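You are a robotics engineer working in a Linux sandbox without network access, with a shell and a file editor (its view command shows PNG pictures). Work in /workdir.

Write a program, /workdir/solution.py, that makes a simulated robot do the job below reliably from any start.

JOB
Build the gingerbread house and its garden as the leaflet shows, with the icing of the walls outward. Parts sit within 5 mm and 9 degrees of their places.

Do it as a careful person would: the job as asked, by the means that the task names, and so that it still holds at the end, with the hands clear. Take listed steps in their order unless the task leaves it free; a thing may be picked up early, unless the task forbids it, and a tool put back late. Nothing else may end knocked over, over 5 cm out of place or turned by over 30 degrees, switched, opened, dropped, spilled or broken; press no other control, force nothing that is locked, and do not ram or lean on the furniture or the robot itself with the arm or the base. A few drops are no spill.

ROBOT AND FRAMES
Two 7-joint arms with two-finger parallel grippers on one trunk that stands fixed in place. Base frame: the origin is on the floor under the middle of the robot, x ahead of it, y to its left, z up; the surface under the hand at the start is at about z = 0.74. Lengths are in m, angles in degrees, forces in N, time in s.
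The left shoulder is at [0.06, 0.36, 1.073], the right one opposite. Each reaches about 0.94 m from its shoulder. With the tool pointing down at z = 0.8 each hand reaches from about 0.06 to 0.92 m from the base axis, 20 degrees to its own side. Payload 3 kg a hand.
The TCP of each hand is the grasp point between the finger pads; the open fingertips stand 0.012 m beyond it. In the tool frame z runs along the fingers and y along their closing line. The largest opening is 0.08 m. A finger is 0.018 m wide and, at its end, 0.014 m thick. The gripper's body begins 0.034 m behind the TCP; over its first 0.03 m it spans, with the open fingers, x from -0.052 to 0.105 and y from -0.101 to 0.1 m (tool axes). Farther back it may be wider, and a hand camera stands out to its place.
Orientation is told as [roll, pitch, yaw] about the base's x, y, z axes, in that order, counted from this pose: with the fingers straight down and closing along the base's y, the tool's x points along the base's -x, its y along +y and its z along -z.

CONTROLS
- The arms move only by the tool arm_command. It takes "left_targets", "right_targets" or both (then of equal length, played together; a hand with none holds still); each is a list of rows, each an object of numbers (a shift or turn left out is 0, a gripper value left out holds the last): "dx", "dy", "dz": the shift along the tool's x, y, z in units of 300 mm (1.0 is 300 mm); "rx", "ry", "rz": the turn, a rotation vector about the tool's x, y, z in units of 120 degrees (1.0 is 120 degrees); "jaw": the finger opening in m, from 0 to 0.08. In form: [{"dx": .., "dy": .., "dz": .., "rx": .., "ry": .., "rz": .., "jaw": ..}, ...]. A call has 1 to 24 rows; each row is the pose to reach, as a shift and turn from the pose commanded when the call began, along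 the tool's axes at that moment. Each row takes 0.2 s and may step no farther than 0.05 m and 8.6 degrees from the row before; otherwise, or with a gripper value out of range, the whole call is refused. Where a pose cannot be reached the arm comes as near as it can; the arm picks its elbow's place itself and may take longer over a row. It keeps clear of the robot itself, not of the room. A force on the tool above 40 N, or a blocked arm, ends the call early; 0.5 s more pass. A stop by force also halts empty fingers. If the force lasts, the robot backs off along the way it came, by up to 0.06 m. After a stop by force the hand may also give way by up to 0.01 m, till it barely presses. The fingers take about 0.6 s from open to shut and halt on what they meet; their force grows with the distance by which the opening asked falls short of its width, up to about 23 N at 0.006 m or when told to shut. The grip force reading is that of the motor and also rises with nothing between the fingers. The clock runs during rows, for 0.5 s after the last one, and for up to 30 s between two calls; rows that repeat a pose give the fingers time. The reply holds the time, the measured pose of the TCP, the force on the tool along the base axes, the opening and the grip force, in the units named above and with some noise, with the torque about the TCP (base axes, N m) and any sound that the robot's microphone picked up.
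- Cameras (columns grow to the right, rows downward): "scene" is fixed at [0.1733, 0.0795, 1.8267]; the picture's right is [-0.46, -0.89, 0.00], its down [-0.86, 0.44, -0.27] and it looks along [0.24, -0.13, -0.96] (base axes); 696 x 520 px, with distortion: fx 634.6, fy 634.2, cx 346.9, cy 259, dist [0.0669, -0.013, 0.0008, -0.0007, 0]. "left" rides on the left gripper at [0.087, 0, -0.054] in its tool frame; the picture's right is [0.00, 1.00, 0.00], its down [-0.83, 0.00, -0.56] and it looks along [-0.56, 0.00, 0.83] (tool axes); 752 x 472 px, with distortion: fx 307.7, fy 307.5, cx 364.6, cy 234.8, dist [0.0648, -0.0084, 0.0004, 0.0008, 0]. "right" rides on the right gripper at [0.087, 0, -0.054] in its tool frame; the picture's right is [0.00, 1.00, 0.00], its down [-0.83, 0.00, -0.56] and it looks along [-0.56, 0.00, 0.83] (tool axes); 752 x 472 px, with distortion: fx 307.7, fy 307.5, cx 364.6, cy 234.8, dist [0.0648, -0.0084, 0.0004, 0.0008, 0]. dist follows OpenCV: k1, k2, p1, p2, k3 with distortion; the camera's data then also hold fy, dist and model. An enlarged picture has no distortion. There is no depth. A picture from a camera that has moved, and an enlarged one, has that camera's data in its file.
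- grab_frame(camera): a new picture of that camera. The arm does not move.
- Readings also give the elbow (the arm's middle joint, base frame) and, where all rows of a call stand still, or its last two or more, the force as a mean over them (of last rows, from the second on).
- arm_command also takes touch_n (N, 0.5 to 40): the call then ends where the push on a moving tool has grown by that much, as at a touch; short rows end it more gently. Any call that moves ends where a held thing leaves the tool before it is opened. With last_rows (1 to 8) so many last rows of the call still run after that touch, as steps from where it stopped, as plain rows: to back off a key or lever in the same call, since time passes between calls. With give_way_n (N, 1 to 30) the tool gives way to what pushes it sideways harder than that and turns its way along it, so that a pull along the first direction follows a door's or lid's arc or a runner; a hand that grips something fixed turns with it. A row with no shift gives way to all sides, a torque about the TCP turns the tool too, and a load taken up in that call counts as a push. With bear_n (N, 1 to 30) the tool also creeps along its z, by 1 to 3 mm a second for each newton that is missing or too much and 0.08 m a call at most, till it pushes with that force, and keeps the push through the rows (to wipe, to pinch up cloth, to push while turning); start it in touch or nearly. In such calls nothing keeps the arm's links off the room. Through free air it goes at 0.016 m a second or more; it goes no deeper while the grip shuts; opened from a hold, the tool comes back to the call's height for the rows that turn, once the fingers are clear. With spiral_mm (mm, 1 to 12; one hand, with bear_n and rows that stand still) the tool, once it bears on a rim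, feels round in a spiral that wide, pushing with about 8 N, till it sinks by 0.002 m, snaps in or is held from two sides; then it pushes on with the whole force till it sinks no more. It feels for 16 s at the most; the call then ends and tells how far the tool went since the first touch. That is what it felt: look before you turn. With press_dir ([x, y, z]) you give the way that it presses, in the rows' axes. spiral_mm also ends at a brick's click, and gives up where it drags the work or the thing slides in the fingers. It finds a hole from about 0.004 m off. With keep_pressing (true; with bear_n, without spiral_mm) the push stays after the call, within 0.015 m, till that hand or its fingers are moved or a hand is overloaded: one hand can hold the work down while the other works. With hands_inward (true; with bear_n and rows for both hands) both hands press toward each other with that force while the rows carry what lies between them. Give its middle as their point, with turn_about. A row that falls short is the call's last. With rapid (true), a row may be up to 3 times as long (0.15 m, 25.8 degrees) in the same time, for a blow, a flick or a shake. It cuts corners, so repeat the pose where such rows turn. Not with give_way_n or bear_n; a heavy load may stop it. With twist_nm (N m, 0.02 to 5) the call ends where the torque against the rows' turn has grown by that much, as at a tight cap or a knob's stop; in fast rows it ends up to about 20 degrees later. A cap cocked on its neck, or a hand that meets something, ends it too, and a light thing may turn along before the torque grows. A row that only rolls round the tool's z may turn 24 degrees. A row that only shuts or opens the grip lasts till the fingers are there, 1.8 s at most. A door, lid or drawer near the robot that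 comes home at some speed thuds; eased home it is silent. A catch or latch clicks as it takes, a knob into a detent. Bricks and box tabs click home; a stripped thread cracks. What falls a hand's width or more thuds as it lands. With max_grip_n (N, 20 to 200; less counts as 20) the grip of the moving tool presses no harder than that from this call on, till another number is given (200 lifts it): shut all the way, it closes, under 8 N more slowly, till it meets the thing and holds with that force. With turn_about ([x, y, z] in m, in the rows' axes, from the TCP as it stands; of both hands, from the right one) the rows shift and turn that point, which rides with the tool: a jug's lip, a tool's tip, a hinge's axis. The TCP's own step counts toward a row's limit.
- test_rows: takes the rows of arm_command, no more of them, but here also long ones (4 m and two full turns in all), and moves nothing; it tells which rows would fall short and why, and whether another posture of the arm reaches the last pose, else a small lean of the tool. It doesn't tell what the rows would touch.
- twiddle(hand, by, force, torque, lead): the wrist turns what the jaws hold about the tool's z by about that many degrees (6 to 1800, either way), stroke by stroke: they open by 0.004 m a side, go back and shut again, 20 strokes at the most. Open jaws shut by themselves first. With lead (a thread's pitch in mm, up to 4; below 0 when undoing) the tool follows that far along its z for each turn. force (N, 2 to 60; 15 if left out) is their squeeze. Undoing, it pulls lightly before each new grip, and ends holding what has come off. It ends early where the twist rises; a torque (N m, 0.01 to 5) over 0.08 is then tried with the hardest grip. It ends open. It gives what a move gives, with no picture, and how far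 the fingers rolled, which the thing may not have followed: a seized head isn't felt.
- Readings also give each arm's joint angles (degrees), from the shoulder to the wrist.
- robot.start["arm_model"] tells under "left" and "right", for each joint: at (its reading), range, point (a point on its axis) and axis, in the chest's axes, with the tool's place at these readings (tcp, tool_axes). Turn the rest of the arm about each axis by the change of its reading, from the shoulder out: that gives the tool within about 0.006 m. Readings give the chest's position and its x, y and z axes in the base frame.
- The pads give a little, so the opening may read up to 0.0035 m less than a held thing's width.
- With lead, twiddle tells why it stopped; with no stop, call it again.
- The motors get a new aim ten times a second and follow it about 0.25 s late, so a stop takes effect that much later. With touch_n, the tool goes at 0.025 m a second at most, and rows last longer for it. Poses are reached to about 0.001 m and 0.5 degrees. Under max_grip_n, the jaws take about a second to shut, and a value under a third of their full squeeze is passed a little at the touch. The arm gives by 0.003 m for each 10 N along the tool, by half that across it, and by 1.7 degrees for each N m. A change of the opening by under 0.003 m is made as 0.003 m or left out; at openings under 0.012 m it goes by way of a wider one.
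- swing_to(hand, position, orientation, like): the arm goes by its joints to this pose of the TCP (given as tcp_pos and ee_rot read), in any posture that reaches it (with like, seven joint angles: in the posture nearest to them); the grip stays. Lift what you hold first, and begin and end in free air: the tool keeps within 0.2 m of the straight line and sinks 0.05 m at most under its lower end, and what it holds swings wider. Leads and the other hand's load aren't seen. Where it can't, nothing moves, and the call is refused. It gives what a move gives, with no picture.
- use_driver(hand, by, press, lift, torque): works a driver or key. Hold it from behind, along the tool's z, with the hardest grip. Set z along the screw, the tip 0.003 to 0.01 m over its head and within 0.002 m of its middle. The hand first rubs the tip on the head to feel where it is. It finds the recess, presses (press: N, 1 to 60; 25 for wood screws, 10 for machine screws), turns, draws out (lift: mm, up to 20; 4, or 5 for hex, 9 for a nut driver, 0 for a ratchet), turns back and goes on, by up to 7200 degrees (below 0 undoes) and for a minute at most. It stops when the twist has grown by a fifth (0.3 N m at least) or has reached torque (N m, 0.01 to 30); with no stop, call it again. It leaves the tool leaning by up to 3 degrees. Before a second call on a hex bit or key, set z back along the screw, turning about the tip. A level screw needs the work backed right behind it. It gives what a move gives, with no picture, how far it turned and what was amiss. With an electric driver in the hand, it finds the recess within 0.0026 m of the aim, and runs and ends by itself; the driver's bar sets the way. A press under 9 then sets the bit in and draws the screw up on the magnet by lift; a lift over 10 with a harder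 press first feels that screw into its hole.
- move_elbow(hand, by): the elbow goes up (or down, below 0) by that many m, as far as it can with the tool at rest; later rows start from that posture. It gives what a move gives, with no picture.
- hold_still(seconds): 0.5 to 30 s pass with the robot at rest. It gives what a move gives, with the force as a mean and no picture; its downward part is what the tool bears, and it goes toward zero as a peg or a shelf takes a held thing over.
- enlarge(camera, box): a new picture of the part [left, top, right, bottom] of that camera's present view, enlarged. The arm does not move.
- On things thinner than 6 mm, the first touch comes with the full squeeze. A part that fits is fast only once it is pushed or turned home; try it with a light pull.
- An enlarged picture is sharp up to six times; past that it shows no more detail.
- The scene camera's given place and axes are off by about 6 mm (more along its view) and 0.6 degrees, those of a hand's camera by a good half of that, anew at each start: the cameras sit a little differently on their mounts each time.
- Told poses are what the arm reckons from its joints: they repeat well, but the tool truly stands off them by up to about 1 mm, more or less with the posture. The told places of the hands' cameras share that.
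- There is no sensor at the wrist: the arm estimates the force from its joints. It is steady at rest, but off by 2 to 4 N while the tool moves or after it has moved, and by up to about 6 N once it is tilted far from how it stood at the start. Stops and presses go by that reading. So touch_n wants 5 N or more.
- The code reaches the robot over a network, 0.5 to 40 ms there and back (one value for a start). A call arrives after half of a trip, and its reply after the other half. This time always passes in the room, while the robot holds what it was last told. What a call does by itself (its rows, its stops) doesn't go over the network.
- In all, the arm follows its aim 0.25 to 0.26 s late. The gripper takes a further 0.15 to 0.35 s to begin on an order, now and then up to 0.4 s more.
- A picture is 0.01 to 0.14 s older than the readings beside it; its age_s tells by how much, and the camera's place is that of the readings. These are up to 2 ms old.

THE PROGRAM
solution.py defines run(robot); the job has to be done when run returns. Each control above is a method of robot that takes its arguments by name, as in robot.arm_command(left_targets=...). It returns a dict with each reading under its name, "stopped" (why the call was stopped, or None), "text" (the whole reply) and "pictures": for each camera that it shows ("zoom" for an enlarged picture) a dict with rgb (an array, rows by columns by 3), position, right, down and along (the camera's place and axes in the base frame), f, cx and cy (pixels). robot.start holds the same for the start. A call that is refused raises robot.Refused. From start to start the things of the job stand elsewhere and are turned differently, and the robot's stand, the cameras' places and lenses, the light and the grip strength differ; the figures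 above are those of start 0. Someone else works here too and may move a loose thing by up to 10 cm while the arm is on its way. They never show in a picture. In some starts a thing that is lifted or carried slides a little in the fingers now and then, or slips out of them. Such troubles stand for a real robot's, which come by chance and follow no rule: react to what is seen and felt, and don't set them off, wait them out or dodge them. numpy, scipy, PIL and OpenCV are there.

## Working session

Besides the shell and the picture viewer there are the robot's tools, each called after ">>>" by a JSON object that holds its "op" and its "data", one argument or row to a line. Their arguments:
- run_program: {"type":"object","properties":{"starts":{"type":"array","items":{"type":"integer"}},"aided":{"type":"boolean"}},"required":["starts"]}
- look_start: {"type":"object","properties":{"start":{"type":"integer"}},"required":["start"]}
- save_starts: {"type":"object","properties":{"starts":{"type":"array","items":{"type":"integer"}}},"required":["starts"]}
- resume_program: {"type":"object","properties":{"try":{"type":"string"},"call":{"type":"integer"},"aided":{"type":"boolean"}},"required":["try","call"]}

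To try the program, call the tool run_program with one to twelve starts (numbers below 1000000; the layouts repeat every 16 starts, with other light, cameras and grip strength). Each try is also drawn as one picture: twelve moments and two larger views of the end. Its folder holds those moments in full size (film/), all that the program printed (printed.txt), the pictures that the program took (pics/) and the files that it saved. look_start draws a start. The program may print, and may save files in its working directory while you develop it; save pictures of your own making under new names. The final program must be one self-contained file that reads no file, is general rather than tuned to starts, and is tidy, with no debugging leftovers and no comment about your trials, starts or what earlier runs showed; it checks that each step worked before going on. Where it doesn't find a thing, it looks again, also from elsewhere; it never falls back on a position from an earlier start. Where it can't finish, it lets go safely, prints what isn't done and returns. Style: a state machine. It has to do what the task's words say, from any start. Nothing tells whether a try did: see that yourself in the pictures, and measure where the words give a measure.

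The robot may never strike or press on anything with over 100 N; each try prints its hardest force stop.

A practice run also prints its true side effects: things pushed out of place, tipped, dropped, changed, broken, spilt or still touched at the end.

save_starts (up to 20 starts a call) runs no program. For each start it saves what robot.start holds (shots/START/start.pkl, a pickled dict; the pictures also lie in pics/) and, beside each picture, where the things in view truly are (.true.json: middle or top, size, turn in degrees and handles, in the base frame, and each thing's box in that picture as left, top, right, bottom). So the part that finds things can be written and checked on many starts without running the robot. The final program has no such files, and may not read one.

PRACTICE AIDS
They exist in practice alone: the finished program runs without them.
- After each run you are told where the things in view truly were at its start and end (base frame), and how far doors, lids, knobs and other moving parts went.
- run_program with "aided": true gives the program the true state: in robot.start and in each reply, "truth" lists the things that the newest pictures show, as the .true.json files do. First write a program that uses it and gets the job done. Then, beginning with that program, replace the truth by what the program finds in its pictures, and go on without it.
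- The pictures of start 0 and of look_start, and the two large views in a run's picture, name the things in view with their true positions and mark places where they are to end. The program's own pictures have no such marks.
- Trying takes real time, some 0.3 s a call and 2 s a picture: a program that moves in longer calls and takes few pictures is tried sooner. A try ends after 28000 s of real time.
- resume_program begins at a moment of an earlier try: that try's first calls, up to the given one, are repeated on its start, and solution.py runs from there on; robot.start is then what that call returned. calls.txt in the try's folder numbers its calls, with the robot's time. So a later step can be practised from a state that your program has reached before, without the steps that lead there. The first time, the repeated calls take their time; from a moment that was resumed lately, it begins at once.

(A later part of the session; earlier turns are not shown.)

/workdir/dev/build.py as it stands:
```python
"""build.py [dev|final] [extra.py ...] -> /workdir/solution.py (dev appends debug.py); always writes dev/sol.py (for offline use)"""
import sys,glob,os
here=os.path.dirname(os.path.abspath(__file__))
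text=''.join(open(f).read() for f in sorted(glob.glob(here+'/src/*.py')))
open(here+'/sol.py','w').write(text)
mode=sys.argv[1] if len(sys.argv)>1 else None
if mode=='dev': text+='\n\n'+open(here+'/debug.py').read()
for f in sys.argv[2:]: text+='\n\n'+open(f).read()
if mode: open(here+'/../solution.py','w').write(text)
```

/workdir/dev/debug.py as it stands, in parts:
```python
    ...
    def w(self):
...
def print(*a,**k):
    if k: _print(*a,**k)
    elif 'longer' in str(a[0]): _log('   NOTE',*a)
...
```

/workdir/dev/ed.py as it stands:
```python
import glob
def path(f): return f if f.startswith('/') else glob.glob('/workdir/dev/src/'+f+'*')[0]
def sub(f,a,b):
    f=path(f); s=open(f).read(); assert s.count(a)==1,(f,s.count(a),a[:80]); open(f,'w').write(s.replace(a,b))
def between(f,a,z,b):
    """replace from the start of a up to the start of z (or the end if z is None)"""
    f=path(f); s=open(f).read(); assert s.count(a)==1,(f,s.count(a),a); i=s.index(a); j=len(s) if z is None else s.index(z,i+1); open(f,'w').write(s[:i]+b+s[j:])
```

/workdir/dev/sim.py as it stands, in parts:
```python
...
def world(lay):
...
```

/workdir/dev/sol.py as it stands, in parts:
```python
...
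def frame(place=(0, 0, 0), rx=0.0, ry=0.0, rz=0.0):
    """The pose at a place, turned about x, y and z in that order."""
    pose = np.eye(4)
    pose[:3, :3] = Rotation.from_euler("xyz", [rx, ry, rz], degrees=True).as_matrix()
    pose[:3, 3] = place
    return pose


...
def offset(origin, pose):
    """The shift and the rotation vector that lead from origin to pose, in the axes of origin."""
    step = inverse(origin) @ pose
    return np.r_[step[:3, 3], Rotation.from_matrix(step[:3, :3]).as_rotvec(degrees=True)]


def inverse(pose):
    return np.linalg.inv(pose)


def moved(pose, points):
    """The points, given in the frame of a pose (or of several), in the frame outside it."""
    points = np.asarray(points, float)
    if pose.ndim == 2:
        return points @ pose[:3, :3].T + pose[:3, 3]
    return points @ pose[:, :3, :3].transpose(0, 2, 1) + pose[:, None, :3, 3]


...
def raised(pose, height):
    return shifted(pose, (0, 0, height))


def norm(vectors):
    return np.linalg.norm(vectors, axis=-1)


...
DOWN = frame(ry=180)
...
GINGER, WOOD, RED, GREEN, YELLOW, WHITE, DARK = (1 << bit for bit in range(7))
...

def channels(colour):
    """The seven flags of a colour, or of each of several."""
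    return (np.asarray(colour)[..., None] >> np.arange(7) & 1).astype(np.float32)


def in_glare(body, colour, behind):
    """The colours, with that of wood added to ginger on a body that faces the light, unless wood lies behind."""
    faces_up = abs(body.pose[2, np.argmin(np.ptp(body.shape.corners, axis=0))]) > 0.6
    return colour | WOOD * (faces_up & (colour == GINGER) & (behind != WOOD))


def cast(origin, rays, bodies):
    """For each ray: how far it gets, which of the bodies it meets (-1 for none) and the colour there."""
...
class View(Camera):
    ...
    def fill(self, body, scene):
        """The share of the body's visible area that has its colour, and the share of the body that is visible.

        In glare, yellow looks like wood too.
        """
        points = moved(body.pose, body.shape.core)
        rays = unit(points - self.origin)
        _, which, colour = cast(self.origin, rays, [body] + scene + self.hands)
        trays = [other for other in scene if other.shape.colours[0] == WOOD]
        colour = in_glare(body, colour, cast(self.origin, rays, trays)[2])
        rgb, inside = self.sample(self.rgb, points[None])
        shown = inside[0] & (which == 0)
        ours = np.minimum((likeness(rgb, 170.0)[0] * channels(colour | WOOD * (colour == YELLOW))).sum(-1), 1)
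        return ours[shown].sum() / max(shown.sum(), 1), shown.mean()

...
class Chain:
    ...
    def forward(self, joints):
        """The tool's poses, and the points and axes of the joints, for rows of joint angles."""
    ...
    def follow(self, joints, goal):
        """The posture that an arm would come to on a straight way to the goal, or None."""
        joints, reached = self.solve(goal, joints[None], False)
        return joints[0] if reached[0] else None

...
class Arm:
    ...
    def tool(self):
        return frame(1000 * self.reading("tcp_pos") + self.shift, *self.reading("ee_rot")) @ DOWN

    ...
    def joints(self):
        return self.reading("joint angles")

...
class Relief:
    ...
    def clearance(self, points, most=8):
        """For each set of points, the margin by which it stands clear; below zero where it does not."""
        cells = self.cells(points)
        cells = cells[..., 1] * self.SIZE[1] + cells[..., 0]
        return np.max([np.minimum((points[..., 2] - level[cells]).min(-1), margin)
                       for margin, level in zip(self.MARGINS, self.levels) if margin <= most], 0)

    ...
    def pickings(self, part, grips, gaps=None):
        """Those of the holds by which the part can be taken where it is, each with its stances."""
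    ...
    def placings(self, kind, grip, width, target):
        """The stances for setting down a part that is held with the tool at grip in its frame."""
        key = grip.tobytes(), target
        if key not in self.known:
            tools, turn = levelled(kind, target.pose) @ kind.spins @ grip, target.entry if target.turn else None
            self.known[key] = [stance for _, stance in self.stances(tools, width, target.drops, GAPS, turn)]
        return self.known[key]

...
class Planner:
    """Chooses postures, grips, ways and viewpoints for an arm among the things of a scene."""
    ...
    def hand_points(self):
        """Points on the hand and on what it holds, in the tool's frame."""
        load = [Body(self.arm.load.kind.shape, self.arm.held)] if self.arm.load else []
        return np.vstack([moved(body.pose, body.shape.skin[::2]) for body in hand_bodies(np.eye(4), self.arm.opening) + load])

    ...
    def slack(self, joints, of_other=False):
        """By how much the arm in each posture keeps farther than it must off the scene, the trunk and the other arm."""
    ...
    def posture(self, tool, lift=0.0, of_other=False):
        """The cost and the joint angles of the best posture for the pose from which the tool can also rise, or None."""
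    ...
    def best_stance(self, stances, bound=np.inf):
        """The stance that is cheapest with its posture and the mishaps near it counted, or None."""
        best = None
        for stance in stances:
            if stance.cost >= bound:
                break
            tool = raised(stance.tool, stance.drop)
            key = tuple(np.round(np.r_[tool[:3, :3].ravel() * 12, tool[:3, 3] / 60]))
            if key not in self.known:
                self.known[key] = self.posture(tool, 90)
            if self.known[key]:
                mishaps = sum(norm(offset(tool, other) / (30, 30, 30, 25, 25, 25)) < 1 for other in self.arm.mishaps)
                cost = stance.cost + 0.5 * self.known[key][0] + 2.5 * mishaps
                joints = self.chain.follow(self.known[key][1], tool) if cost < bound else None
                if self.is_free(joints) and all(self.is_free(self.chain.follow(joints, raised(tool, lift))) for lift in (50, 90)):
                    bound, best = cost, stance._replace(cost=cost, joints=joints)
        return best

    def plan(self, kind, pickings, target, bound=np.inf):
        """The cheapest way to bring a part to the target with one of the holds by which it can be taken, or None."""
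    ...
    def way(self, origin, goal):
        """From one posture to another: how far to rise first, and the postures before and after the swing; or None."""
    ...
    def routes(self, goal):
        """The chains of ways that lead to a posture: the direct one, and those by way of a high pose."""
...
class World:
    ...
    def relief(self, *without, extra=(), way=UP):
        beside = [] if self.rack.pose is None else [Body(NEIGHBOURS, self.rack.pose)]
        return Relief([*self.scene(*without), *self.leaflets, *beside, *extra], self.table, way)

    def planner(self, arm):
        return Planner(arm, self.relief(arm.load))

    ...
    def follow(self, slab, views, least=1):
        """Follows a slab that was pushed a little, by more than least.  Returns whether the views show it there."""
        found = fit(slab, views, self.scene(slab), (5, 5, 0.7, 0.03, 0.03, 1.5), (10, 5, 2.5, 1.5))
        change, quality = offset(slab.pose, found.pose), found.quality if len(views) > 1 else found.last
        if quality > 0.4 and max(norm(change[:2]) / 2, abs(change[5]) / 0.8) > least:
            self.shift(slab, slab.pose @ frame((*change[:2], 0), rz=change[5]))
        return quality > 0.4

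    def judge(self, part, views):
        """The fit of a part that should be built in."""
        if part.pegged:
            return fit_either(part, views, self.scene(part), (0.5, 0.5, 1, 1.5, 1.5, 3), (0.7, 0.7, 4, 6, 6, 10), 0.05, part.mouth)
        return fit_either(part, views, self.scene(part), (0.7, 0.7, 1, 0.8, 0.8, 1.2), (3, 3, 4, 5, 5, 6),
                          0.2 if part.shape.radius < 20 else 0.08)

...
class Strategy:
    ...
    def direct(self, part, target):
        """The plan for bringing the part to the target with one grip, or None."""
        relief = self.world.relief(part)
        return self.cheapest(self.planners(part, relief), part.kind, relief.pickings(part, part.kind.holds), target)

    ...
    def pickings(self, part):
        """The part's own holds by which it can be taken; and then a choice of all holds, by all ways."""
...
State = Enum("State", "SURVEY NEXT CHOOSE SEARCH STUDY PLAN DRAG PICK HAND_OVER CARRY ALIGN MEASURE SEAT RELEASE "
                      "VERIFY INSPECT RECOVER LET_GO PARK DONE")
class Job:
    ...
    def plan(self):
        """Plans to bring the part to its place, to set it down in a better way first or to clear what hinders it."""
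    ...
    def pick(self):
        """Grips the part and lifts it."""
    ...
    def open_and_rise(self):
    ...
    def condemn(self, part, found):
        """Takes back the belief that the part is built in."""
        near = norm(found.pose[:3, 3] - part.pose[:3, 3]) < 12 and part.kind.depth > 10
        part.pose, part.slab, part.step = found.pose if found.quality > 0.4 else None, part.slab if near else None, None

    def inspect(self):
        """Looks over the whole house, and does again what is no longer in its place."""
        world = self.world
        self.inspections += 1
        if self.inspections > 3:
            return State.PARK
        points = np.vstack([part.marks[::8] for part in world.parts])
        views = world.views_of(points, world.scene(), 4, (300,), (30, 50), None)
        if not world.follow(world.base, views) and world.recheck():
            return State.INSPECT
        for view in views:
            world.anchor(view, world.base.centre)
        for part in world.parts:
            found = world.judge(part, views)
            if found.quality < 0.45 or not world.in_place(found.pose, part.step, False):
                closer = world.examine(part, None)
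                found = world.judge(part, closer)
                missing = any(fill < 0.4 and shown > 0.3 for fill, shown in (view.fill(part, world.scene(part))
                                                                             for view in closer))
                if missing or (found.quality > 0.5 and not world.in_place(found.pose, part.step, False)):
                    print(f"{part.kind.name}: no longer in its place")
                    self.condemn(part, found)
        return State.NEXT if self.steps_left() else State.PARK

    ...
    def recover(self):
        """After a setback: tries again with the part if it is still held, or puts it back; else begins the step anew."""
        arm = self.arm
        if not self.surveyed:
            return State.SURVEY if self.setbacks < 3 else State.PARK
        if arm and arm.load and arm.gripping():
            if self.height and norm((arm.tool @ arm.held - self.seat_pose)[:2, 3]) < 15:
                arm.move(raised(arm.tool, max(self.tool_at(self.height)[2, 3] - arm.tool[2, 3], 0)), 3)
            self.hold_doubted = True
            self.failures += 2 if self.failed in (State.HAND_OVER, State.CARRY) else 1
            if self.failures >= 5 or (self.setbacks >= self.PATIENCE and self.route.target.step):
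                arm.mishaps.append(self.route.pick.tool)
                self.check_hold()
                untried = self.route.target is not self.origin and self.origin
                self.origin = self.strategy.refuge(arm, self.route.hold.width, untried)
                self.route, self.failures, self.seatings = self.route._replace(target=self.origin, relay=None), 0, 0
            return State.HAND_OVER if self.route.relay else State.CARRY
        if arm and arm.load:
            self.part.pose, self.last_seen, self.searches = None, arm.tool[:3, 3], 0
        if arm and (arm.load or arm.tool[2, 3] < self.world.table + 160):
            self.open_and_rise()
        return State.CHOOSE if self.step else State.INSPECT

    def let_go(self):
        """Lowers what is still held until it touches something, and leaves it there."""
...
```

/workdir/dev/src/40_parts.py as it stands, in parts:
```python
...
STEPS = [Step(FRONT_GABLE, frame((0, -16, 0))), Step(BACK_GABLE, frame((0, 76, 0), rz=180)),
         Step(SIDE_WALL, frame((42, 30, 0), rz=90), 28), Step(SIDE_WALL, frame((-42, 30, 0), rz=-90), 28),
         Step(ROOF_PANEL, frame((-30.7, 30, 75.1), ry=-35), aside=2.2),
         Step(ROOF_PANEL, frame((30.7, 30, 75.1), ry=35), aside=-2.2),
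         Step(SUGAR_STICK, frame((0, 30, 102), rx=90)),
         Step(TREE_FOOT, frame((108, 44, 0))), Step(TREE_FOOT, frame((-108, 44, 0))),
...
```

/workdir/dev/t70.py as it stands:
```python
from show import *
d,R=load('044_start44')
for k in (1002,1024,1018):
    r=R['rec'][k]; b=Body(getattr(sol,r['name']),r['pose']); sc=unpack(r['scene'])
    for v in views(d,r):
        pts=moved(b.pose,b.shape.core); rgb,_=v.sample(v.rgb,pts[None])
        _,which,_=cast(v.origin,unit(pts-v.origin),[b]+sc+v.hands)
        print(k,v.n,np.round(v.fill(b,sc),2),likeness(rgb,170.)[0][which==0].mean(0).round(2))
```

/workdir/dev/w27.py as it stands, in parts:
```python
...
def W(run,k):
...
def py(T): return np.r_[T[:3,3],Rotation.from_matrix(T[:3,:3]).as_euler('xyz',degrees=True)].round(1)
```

View /workdir/pics/a.png

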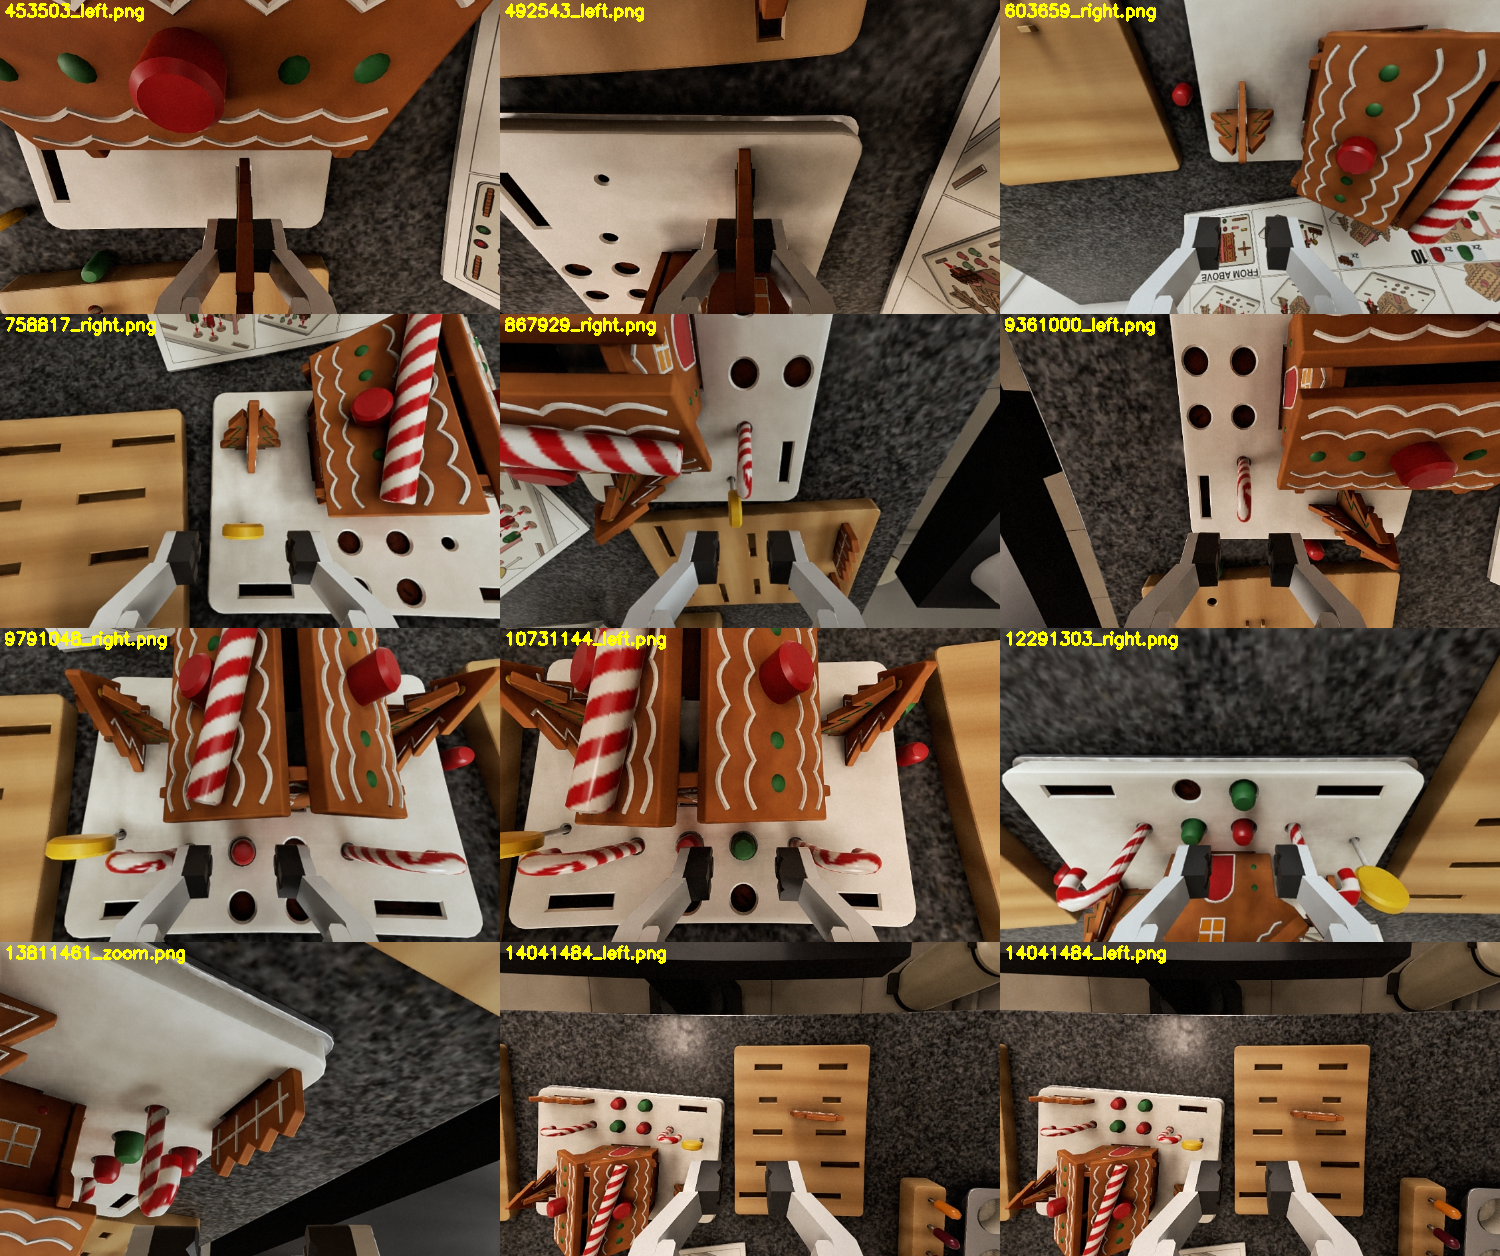

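```bash
cd /workdir/dev; python - <<'E'
from ed import *
sub('30','''        In glare, yellow looks like wood too.
''','''        In glare, yellow looks like wood too; so does ginger, which is allowed for unless wood lies behind.
''')
sub('30','''        colour = in_glare(body, colour, cast(self.origin, rays, trays)[2])
''','''        colour |= WOOD * ((colour == YELLOW) | (colour == GINGER) & (cast(self.origin, rays, trays)[1] < 0))
''')
sub('30','channels(colour | WOOD * (colour == YELLOW))','channels(colour)')
sub('70','''        for part in world.parts:
            found = world.judge(part, views)
''','''        faults = {}
        for part in world.parts:
            found = world.judge(part, views)
''')
sub('70','''                    print(f"{part.kind.name}: no longer in its place")
                    self.condemn(part, found)
''','''                    faults[part] = found
        for part, found in faults.items():
            print(f"{part.kind.name}: no longer in its place")
            self.condemn(part, found)
''')
E
python build.py; grep -n "in_glare" src/*.py; python t70.py; cat t62.py | head -30
```

```text
src/30_vision.py:34:def in_glare(body, colour, behind):
src/30_vision.py:112:        weight, colour = np.where(colour == rim.colour[index], 1, 0.5), in_glare(body, colour, behind[1])
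1002 1685 [0.84 0.81] [0.41 0.42 0.1  0.03 0.02 0.02 0.92]
1002 1681 [0.68 0.45] [0.25 0.43 0.16 0.   0.04 0.1  0.74]
1024 1711 [0.72 0.8 ] [0.29 0.42 0.02 0.03 0.06 0.17 0.78]
1024 1708 [0.95 0.32] [0.91 0.03 0.   0.   0.   0.   0.98]
1018 1703 [0.85 0.85] [0.4  0.44 0.   0.   0.06 0.08 0.83]
1018 1699 [0.99 0.47] [0.92 0.06 0.01 0.   0.   0.   0.99]
from t50 import *
ims=[]
for run,step,ns in (('043_start33',13,(0,1,2)),('043_start40',0,(0,2,3)),('043_start38',1,(0,)),('043_start42',1,(0,)),('043_start35',None,(0,1))):
   d,R=load(run)
   if step is None: step=[R['rec'][k]['step'] for k in sweeps(run)][-1]
   ks=[k for k in sweeps(run) if R['rec'][k]['step']==step]
   for n in ns:
    j,vs,kind,mid=lost(run,ks[n]); w=j.world; t=time.time(); sc=w.scene()
    area=np.r_[mid[:2]-260,w.table+3],np.r_[mid[:2]+260,w.table+80]
    S=Search(kind,[kind.shape.colours[-1]],vs,sc,w.floor); seeds=S.seeds(area,6); F=S.fits(seeds)
    print(run,ks[n],kind.name,[(round(float(f.quality),2),py(f.pose).round().astype(int).tolist()) for f in F[:3]],round(time.time()-t))
    for v in vs[:3]:
        im=draw(v,[Body(kind.shape,f.pose) for f in F[:1]],sc); s=im.shape[1]/v.size[0]; c=v.project(seeds[0] if seeds else mid)[0]; c=(np.clip(c,(120,88),v.size-(120,88))*s).astype(int); a,b=int(120*s),int(88*s)
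        ims.append(cv2.resize(im[max(c[1]-b,0):c[1]+b,max(c[0]-a,0):c[0]+a],(260,190)))
grid(ims,6)
```

```bash
cd /workdir; grep -h "REFUSED" runs/044_start50/log.txt | cut -c1-330 | sed -n '1p;5p;6p;12p'; grep -h "REFUSED" runs/044_start52/log.txt | cut -c1-330 | sed -n '1p;5p'; awk '/^12 CHOOSE/{f=1} /^13 CHOOSE/{f=0} f' runs/044_start54/log.txt | grep -v "^   #" | sed -n '14,50p' | cut -c1-200; python dev/sum.py 044 | awk '$0=="== 044_start49"{f=1;next} /^==/{f=0} f' | cut -c1-520 | sed -n '5,12p'
```

```text
   REFUSED 787 swing_to was refused: it found no way there; nothing moved {'hand': 'left', 'position': [0.524, 0.046, 0.889], 'orientation': [-0.002, -64.998, -0.036], 'like': [45.592, 16.274, -3.79, 136.588, -123.924, 46.058, -203.988]} [[24.6, 16.2, 6.8, 134.0, -16.3, 52.1, -84.1], [-24.8, -39.8, -5.9, 147.9, -4.0, 71.5, -8.0]
   REFUSED 871 swing_to was refused: it found no way there; nothing moved {'hand': 'left', 'position': [0.559, 0.051, 0.912], 'orientation': [-33.178, 15.988, 116.174], 'like': [36.596, 15.234, -6.269, 129.276, -76.751, 18.426, -137.02]} [[42.2, 15.2, -11.4, 128.6, -122.6, 14.2, -204.6], [-22.0, -39.8, -8.2, 147.7, -5.6, 71.9, -
   REFUSED 871 swing_to was refused: it found no way there; nothing moved {'hand': 'left', 'position': [0.593, 0.262, 1.082], 'orientation': [-17.951, 41.595, -167.524], 'like': [21.487, -9.306, -4.078, 135.5, -60.346, 42.789, -100.871]} [[42.2, 15.2, -11.4, 128.6, -122.6, 14.2, -204.6], [-22.0, -39.8, -8.2, 147.7, -5.6, 71.9, -
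   REFUSED 872 swing_to was refused: it found no way there; nothing moved {'hand': 'left', 'position': [0.634, 0.249, 1.034], 'orientation': [-0.472, 38.639, -156.483], 'like': [55.957, 0.265, -44.056, 132.302, -57.153, 25.827, -96.401]} [[109.3, 34.3, -89.8, 122.2, -115.3, -19.7, -196.5], [-22.0, -39.8, -8.2, 147.7, -5.6, 71.9,
   REFUSED 942 swing_to was refused: it found no way there; nothing moved {'hand': 'left', 'position': [0.519, 0.184, 0.937], 'orientation': [-6.32, 24.334, -1.14], 'like': [54.459, 16.359, -39.587, 120.132, 22.946, 71.87, 2.172]} [[106.6, 54.6, -84.6, 100.1, 43.6, 82.1, -81.9], [24.9, 32.6, 19.4, 74.1, -7.3, 86.5, -166.0]]
   REFUSED 1307 swing_to was refused: it found no way there; nothing moved {'hand': 'right', 'position': [0.464, -0.424, 0.826], 'orientation': [33.212, 19.614, 143.697], 'like': [2.435, 13.049, -0.989, 145.177, -56.478, 46.212, -87.331]} [[-22.3, -39.9, -7.8, 147.7, -5.3, 72.0, -6.8], [16.1, -0.5, -1.4, 161.7, -152.6, 19.1, -19
      at [ 480.4 -188.9  739.7   -0.    -0.1   41.4] rivals [(0.97, 180), (0.72, 92)]
      at [ 604.1 -181.5  739.7    0.     0.    22.9] rivals [(0.96, 180), (0.68, 92)]
      at [ 574.1 -432.7  757.8    0.    -0.    22.9] rivals [(0.96, 180), (0.77, 92)]
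      at [ 441.6 -238.8  757.7    0.1    0.    30.1] rivals [(1.0, 180), (0.71, 92)]
      at [ 586.8 -156.5  819.7 -175.4   24.3 -179.1] rivals []
   cpu 10.9
12 CHOOSE call 651 clock 1952
12 STUDY call 651 clock 1952
      at [ 585.  -166.2  819.3  169.8   25.7  172.8] rivals []
      at [ 559.8 -156.4  764.8   89.9   -0.1   87.1] rivals []
   cpu 6.0
12 PLAN call 658 clock 1995
   cpu 6.7
   candy cane right cost 11.5 w 9.46605611495773 hold [ -2.2   8.3   5.6  -0.  -84.5 -75. ] gap 4 tool [ 565.1 -161.6  772.4   15.2    5.2   -1.4]
   NOTE chance 
   NOTE detour(candy cane)
12 PICK call 658 clock 1995
   opening 9.4 squeeze 12 width 9.46605611495773
12 CARRY call 668 clock 2050
   cost 2.7 gap 7 drop 0.8 height 12 tool [ 451.  -429.   770.9   15.1    5.3    2. ]
12 ALIGN call 671 clock 2062
12 SEAT call 673 clock 2063
12 RELEASE call 675 clock 2067
12 CHOOSE call 678 clock 2073
12 STUDY call 678 clock 2073
12 PLAN call 685 clock 2098
   candy cane right cost 4.5 w 9.8 hold [ 17.   0.  54.  -0. -15. 180.] gap 7 tool [ 476.9 -265.2  811.1   -2.5  -17.9   91.1]
12 PICK call 685 clock 2098
   opening 9.0 squeeze 19 width 9.8
12 CARRY call 693 clock 2124
   SETBACK no free way for the right arm
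12 RECOVER call 695 clock 2140
12 CARRY call 695 clock 2140
   SETBACK no free way for the right arm
12 RECOVER call 696 clock 2153
12 CARRY call 696 clock 2153
   SETBACK no free way for the right arm
6@472: r5.1 detour(lollipop) DROPPED lollipop [ 403. -290.  852.] [CARR: dropped on purpose] r6.0 stop(PI516) [PICK: the right hand was held up] l5.3 stop(PI535) [PICK: the left hand was held up] r8.0 stop(PI554) [PICK: the right hand was held up] l6.0 stop(PI573) [PICK: the left hand was held up] r8.5 stop(PI591) [PICK: the right hand was held up] r8.9 stop(PI609) [PICK: the right hand was held up] l8.1 stop(PI628) [PICK: the left hand was held up] cpu31.0 r9.8 stop(PI646) [PICK: the right hand was held up] SKIPPE
7@649: l1.6 DROPPED lower tree half [419. 224. 903.] SOUND 664 ['heard: thud'] [CARR: dropped on purpose] SEARCH@669 #344fit_=0.00 #345fit_=0.00 #346fit_=0.00 #348fit_=0.00 #349fit_=0.00 #350fit_=0.00 #351fit_=0.00 r6.4 detour(red gumdrop) l3.0 [CARR: no free way for the left arm] [CARR: no free way for the left arm] [CARR: no free way for the left arm] MEASURE@734[ 1. 0.8 0.4 0.6 -0.9 -1.3] SEARCH@754 #389refi=0.15 #396fit_=0.00 #397fit_=0.00 #398fit_=0.00 #400fit_=0.08 #401fit_=0.00 l4.4  [0.8 1.4]s0.2
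8@791: r8.7 relay MEASURE@828[-0.9 -0.1 -1.8 0.2 -0.9 0.6]  [1. 3.5]s0.1
11@914: l9.0 chance DROPPED lollipop [ 373. -239.  798.] MEASURE@943[17.4 -0.3 -8.1 0.2 48.6 -0.8] MEASURE@954 stop(ME955 arm_command row 7 (left hand): the arm was blocked (hand on something outside); the comman) [MEAS: the left hand was held up] [CARR: cannot be set down with this grip] MEASURE@967[ 24.9 -0.5 -11.4 2.4 59.1 0.4] stop(SE984 arm_command row 3 (left hand): the held thing left the tool; the commanded pose is now the) [SEAT: the left hand was held up] SEARCH@987 #551fit_=0.45 #559fit_=0.05 #560fit_=0.
12@1232: r3.3 DROPPED candy cane [384. -13. 876.] [CARR: dropped on purpose] SEARCH@1257 #682fit_=0.00 #683fit_=0.00 #684fit_=0.10 r7.0 detour(candy cane) r4.5 MEASURE@1318[ 2.1 0.4 -1.9 0.2 -3.5 0. ]  [1.2 2.4]s-0.4
13@1347: r11.2 relay MEASURE@1385[-0.1 0.6 -1.3 0.1 -0.1 -1.2]  [1.5 2.8]s-0.5
14@1416: r8.7 detour(red gumdrop) DROPPED red gumdrop [ 538. -319.  792.] SEARCH@1438 #792fit_=0.00 #793fit_=0.00 r8.7 detour(red gumdrop) r6.3  [1.3 0.1]s-0.7
17@1566: r4.9 detour(red gumdrop) REF1586 MEASURE@1591[ 0. -0.2 0.2 -0.1 -0.7 0.7] r4.0 stop(SE1640)  [0.9 0.1]s-0.1
```

```bash
cd /workdir/dev; cat w27.py; awk '/^12 CHOOSE/{f=1} /^13 CHOOSE/{f=0} f' ../runs/044_start54/log.txt | grep -A22 "PLAN call 685" | cut -c1-200; sed -n '/^69[0-9] /p' ../runs/044_start54/calls.txt | tr '\n' ';'
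```

```text
"""world as recorded at a fit: W(run, idx)"""
from show import *
from sim import Fake
def W(run,k):
    d,R=load(run); r=Fake(); r.start=R['start']; j=Job(r); w=j.world; rec=R['rec'][k]
    w.leaflets=[Body(LEAFLET,p) for n,p in R['leaflets']]
    kinds={}
    for kd,_ in RACK_PARTS+BOARD_PARTS: kinds[[n for n,v in vars(sol).items() if v is kd.shape][0]]=kd
    L=rec['scene']+[(rec['name'],rec['pose'])]
    for n,p in L:
        if n in('BASE','RACK','BOARD'): getattr(w,n.lower()).pose=p
    for n,p in L:
        if n in kinds:
            q=Part(kinds[n],None,p); q.slab=w.holder(q); w.parts.append(q)
            for s in STEPS:
                if s.kind.shape is q.shape and difference(q.shape,p,w.base.pose@s.goal)[0]<5: q.step=s; q.slab=w.base
    for a,(m,s,g) in zip(w.arms,R['arms']): a.mount,a.shift,a.gain=m,s,g
    return j,d,R
def first(run,name,n=0):
    d,R=load(run); return [k for k,r in enumerate(R['rec']) if r['name']==name][n]
def py(T): return np.r_[T[:3,3],Rotation.from_matrix(T[:3,:3]).as_euler('xyz',degrees=True)].round(1)
12 PLAN call 685 clock 2098
   candy cane right cost 4.5 w 9.8 hold [ 17.   0.  54.  -0. -15. 180.] gap 7 tool [ 476.9 -265.2  811.1   -2.5  -17.9   91.1]
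12 PICK call 685 clock 2098
   #416 approach CANE v[689] q=0.91/0.91 s61 d=[ 0.3 -0.9  0.2 -1.2  0.   0.8] T [-0.7 -0.4 -0.3] 3
   opening 9.0 squeeze 19 width 9.8
12 CARRY call 693 clock 2124
   SETBACK no free way for the right arm
12 RECOVER call 695 clock 2140
12 CARRY call 695 clock 2140
   SETBACK no free way for the right arm
12 RECOVER call 696 clock 2153
12 CARRY call 696 clock 2153
   SETBACK no free way for the right arm
12 RECOVER call 696 clock 2153
12 CARRY call 696 clock 2153
   cost 3.2 gap 7 drop 0.8 height 46 tool [ 476.9 -265.2  811.1   -2.5  -17.9   91.1]
12 ALIGN call 697 clock 2168
   #417 has_turned CANE v[699] q=0.76/0.76 s40 d=[-0.6 -1.3  0.8 -1.   0.4  0.5] T [ 0.2 -0.2 -0.8] 4
12 MEASURE call 699 clock 2169
   #418 anchor BASE v[706] q=0.00/0.00 s0 d=[-0.  0.  0. -0. -0.  0.]
   #419 anchor BASE v[710] q=0.25/1.00 s11 d=[-0.3  0.  -0.1  0.  -0.  -0. ]
   #420 measure CANE v[710, 706, 702] q=0.76/0.67 s174 d=[-0.6 -1.3  0.9 -0.7  0.8  1.7] T [ 0.6  0.2 -1.1] 3
   #421 measure CANE v[710, 706, 702] q=0.76/0.66 s173 d=[-1.1 -1.1  7.7 -0.7  0.8  1.6] T [ 0.6  0.  -0.8] 3
690 2117.9 s arm_command;691 2120.4 s arm_command;692 2122.1 s arm_command;693 2124.5 s arm_command;694 2134.9 s arm_command;695 2140.5 s arm_command;696 2152.9 s arm_command;697 2167.8 s swing_to;698 2169.1 s hold_still;699 2169.4 s grab_frame;
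```

```bash
cd /workdir/dev; cat > t71.py <<'E'
from w27 import *
j,d,R=W('044_start54',416); w=j.world; part=w.parts[-1]; arm=w.arms[1]
def setj(arm,q):
    T=arm.chain.forward(q[None])[0][0]; rd=w.rig.readings=dict(w.rig.readings)
    rd[arm.name+'_joint angles']=q.tolist(); rd[arm.name+'_tcp_pos']=((T[:3,3]-arm.shift)/1000).tolist(); rd[arm.name+'_ee_rot']=Rotation.from_matrix((T@DOWN)[:3,:3]).as_euler('xyz',degrees=True).tolist()
setj(w.arms[0],np.array([-22.3, -39.9, -7.8, 147.7, -5.3, 72.0, -6.8])*np.array([-1,1,-1,1,-1,1,1]))
P=w.planner(w.arms[0]); rest=frame((350,540,1120),rz=20)@DOWN; setj(w.arms[0],P.posture(rest)[1])
goal=j.strategy.goal(STEPS[12]); plan=j.strategy.direct(part,goal); print(plan.cost,py(plan.pick.tool@DOWN),plan.pick.joints.round())
q=arm.chain.follow(plan.pick.joints,raised(plan.pick.tool,25)); setj(arm,q); arm.load,arm.held=part,inverse(plan.hold.tool); w.rig.readings['right_grip_width']=.009
P=w.planner(arm); st=P.best_stance(P.relief.placings(part.kind,plan.hold.tool,9.8,goal)); print(py(st.tool@DOWN),st.joints.round())
above=raised(st.tool,46); g=arm.chain.follow(st.joints,above); print(g.round(),P.way(arm.joints,g),[len(r) for r in P.routes(g)])
pts=P.hand_points()
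for name,q0 in(('start',q),('goal',g)):
    T=arm.chain.forward(q0[None])[0][0]; qq=q0
    for l in P.LIFTS:
        qq=arm.chain.follow(qq,raised(T,l))
        if qq is None: print(name,l,None); break
        print(name,l,qq.round(),P.relief.clearance(moved(raised(T,l),pts),24).round(),P.slack(qq[None],True).round())
print(arm.chain.low,arm.chain.high)
E
python t71.py
```

```text
2.1451683625163986 [ 477.4 -265.6  811.3    1.2    2.9  -88.7] [ 22.  13.  -7. 151.  16.  15.  88.]
[533.4  63.6 813.7   0.    0.   89. ] [ 30.  37.  12. 107. -12.  37. -40.]
[ 29.  32.  13. 108. -10.  42. -41.] (70, array([ 24.75,  -3.85, -12.64, 152.03,   3.57,  30.06,  97.86]), array([ 27.78,  21.53,  15.38, 105.66,  -6.94,  53.73, -42.72])) [1, 2, 2, 2, 2, 2]
start 0 [ 23.   8. -10. 152.  13.  19.  91.] 8.0 [[0. 0. 0. 0.]]
start 35 [ 25.   2. -12. 152.   7.  24.  95.] 24.0 [[0. 0. 0. 0.]]
start 70 [ 25.  -4. -13. 152.   4.  30.  98.] 24.0 [[0. 0. 0. 0.]]
start 110 [ 24. -10. -13. 151.   1.  37. 100.] 24.0 [[0. 0. 0. 0.]]
start 160 [ 24. -16. -12. 148.  -1.  46. 102.] 24.0 [[0. 0. 0. 0.]]
start 220 [ 24. -21. -11. 143.  -2.  56. 103.] 24.0 [[0. 0. 0. 0.]]
start 290 [ 24. -25. -11. 136.  -2.  67. 103.] 24.0 [[0. 0. 0. 0.]]
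goal 0 [ 29.  32.  13. 108. -10.  42. -41.] 8.0 [[0. 0. 0. 0.]]
goal 35 [ 29.  28.  14. 108.  -9.  45. -41.] 8.0 [[0. 0. 0. 0.]]
goal 70 [ 28.  25.  15. 107.  -8.  49. -42.] 24.0 [[0. 0. 0. 0.]]
goal 110 [ 28.  22.  15. 106.  -7.  54. -43.] 24.0 [[0. 0. 0. 0.]]
goal 160 [ 27.  18.  16. 103.  -6.  60. -44.] 24.0 [[0. 0. 0. 0.]]
goal 220 [ 27.  15.  16.  98.  -5.  68. -44.] 24.0 [[0. 0. 0. 0.]]
goal 290 [ 27.  14.  17.  89.  -4.  77. -45.] 24.0 [[0. 0. 0. 0.]]
[-164.  -99. -164.    6. -164.  -33. -209.] [164.  99. 164. 174. 164. 179. 119.]
```

```bash
cd /workdir/dev; python - <<'E'
s=open('t71.py').read()
s=s.replace("plan=j.strategy.direct(part,goal);","h=[h for h in part.kind.holds if norm(offset(h.tool@DOWN,frame((17,0,54),0,-15,180)))<1]; rel=w.relief(part); plan=Planner(arm,rel).plan(part.kind,rel.pickings(part,h),goal);")
open('t71.py','w').write(s)
E
python t71.py
```

```text
4.779268719609494 [ 477.4 -265.6  811.3   -1.2  -17.9   91.6] [   4.   13.    9.  149.   50.   20. -126.]
[533.4  63.6 813.7  -0.  -15.  -91. ] [  18.   46.   31.   96.  -38.   61. -202.]
[  17.   41.   33.   96.  -35.   64. -204.] None []
start 0 [   5.    9.    7.  150.   45.   23. -122.] 8.0 [[0. 0. 0. 0.]]
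start 35 [   5.    2.    6.  151.   39.   28. -116.] 24.0 [[0. 0. 0. 0.]]
start 70 [   5.   -3.    5.  151.   34.   33. -111.] 24.0 [[0. 0. 0. 0.]]
start 110 [   4.   -9.    5.  151.   30.   39. -106.] 24.0 [[0. 0. 0. 0.]]
start 160 [   3.  -16.    4.  149.   26.   47. -102.] 24.0 [[0. 0. 0. 0.]]
start 220 [  2. -21.   4. 144.  23.  56. -98.] 24.0 [[0. 0. 0. 0.]]
start 290 [  2. -25.   4. 137.  21.  67. -95.] 24.0 [[0. 0. 0. 0.]]
goal 0 [  17.   41.   33.   96.  -35.   64. -204.] 8.0 [[0. 0. 0. 0.]]
goal 35 [  16.   38.   34.   96.  -33.   67. -205.] 8.0 [[0. 0. 0. 0.]]
goal 70 None
[-164.  -99. -164.    6. -164.  -33. -209.] [164.  99. 164. 174. 164. 179. 119.]
```

```bash
cd /workdir/dev; python - <<'E'
from ed import *
sub('60','self.known[key] = self.posture(tool, 90)','self.known[key] = self.posture(tool, 130)')
sub('60','for lift in (50, 90)):','for lift in (45, 90, 130)):')
sub('70','''        if arm and arm.load:
            self.part.pose, self.last_seen, self.searches = None, arm.tool[:3, 3], 0
        if arm and (arm.load or arm.tool[2, 3] < self.world.table + 160):
            self.open_and_rise()
''','''        if arm and arm.load:
            self.part.pose, self.last_seen, self.searches = None, arm.tool[:3, 3], 0
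            self.open_and_rise()
            return State.SEARCH
        if arm and arm.tool[2, 3] < self.world.table + 160:
            self.open_and_rise()
''')
E
python build.py; python t71.py | head -3; timeout 500 python drop.py seeds 3 11 25 47 2>&1 | cut -c1-200; python build.py dev; cp -r src src_bak12
```

```text
3 FAIL L12 s1 back_gable rack z13 b[-245,175] [52s] push96/62 !nodrag !nodrag
11 ok L2 s2 side_wall base z24 b[44,32] [56s] lay(lolli)*:13 drag96/77 drag(side )48/38 goal:1
25 ok L8 s3 side_wall base z24 b[-56,31] [31s] drag144/83 relay*:13
47 ok L1 s14 red_gumdrop table z9 b[175,12] [21s] lay:6 lay:8 goal:6
Traceback (most recent call last):
  File "/workdir/dev/t71.py", line 8, in <module>
    goal=j.strategy.goal(STEPS[12]); h=[h for h in part.kind.holds if norm(offset(h.tool@DOWN,frame((17,0,54),0,-15,180)))<1]; rel=w.relief(part); plan=Planner(arm,rel).plan(part.kind,rel.pickings(part,h),goal); print(plan.cost,py(plan.pick.tool@DOWN),plan.pick.joints.round())
                                                                                                                                                                                                                          ^^^^^^^^^
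AttributeError: 'NoneType' object has no attribute 'cost'
```

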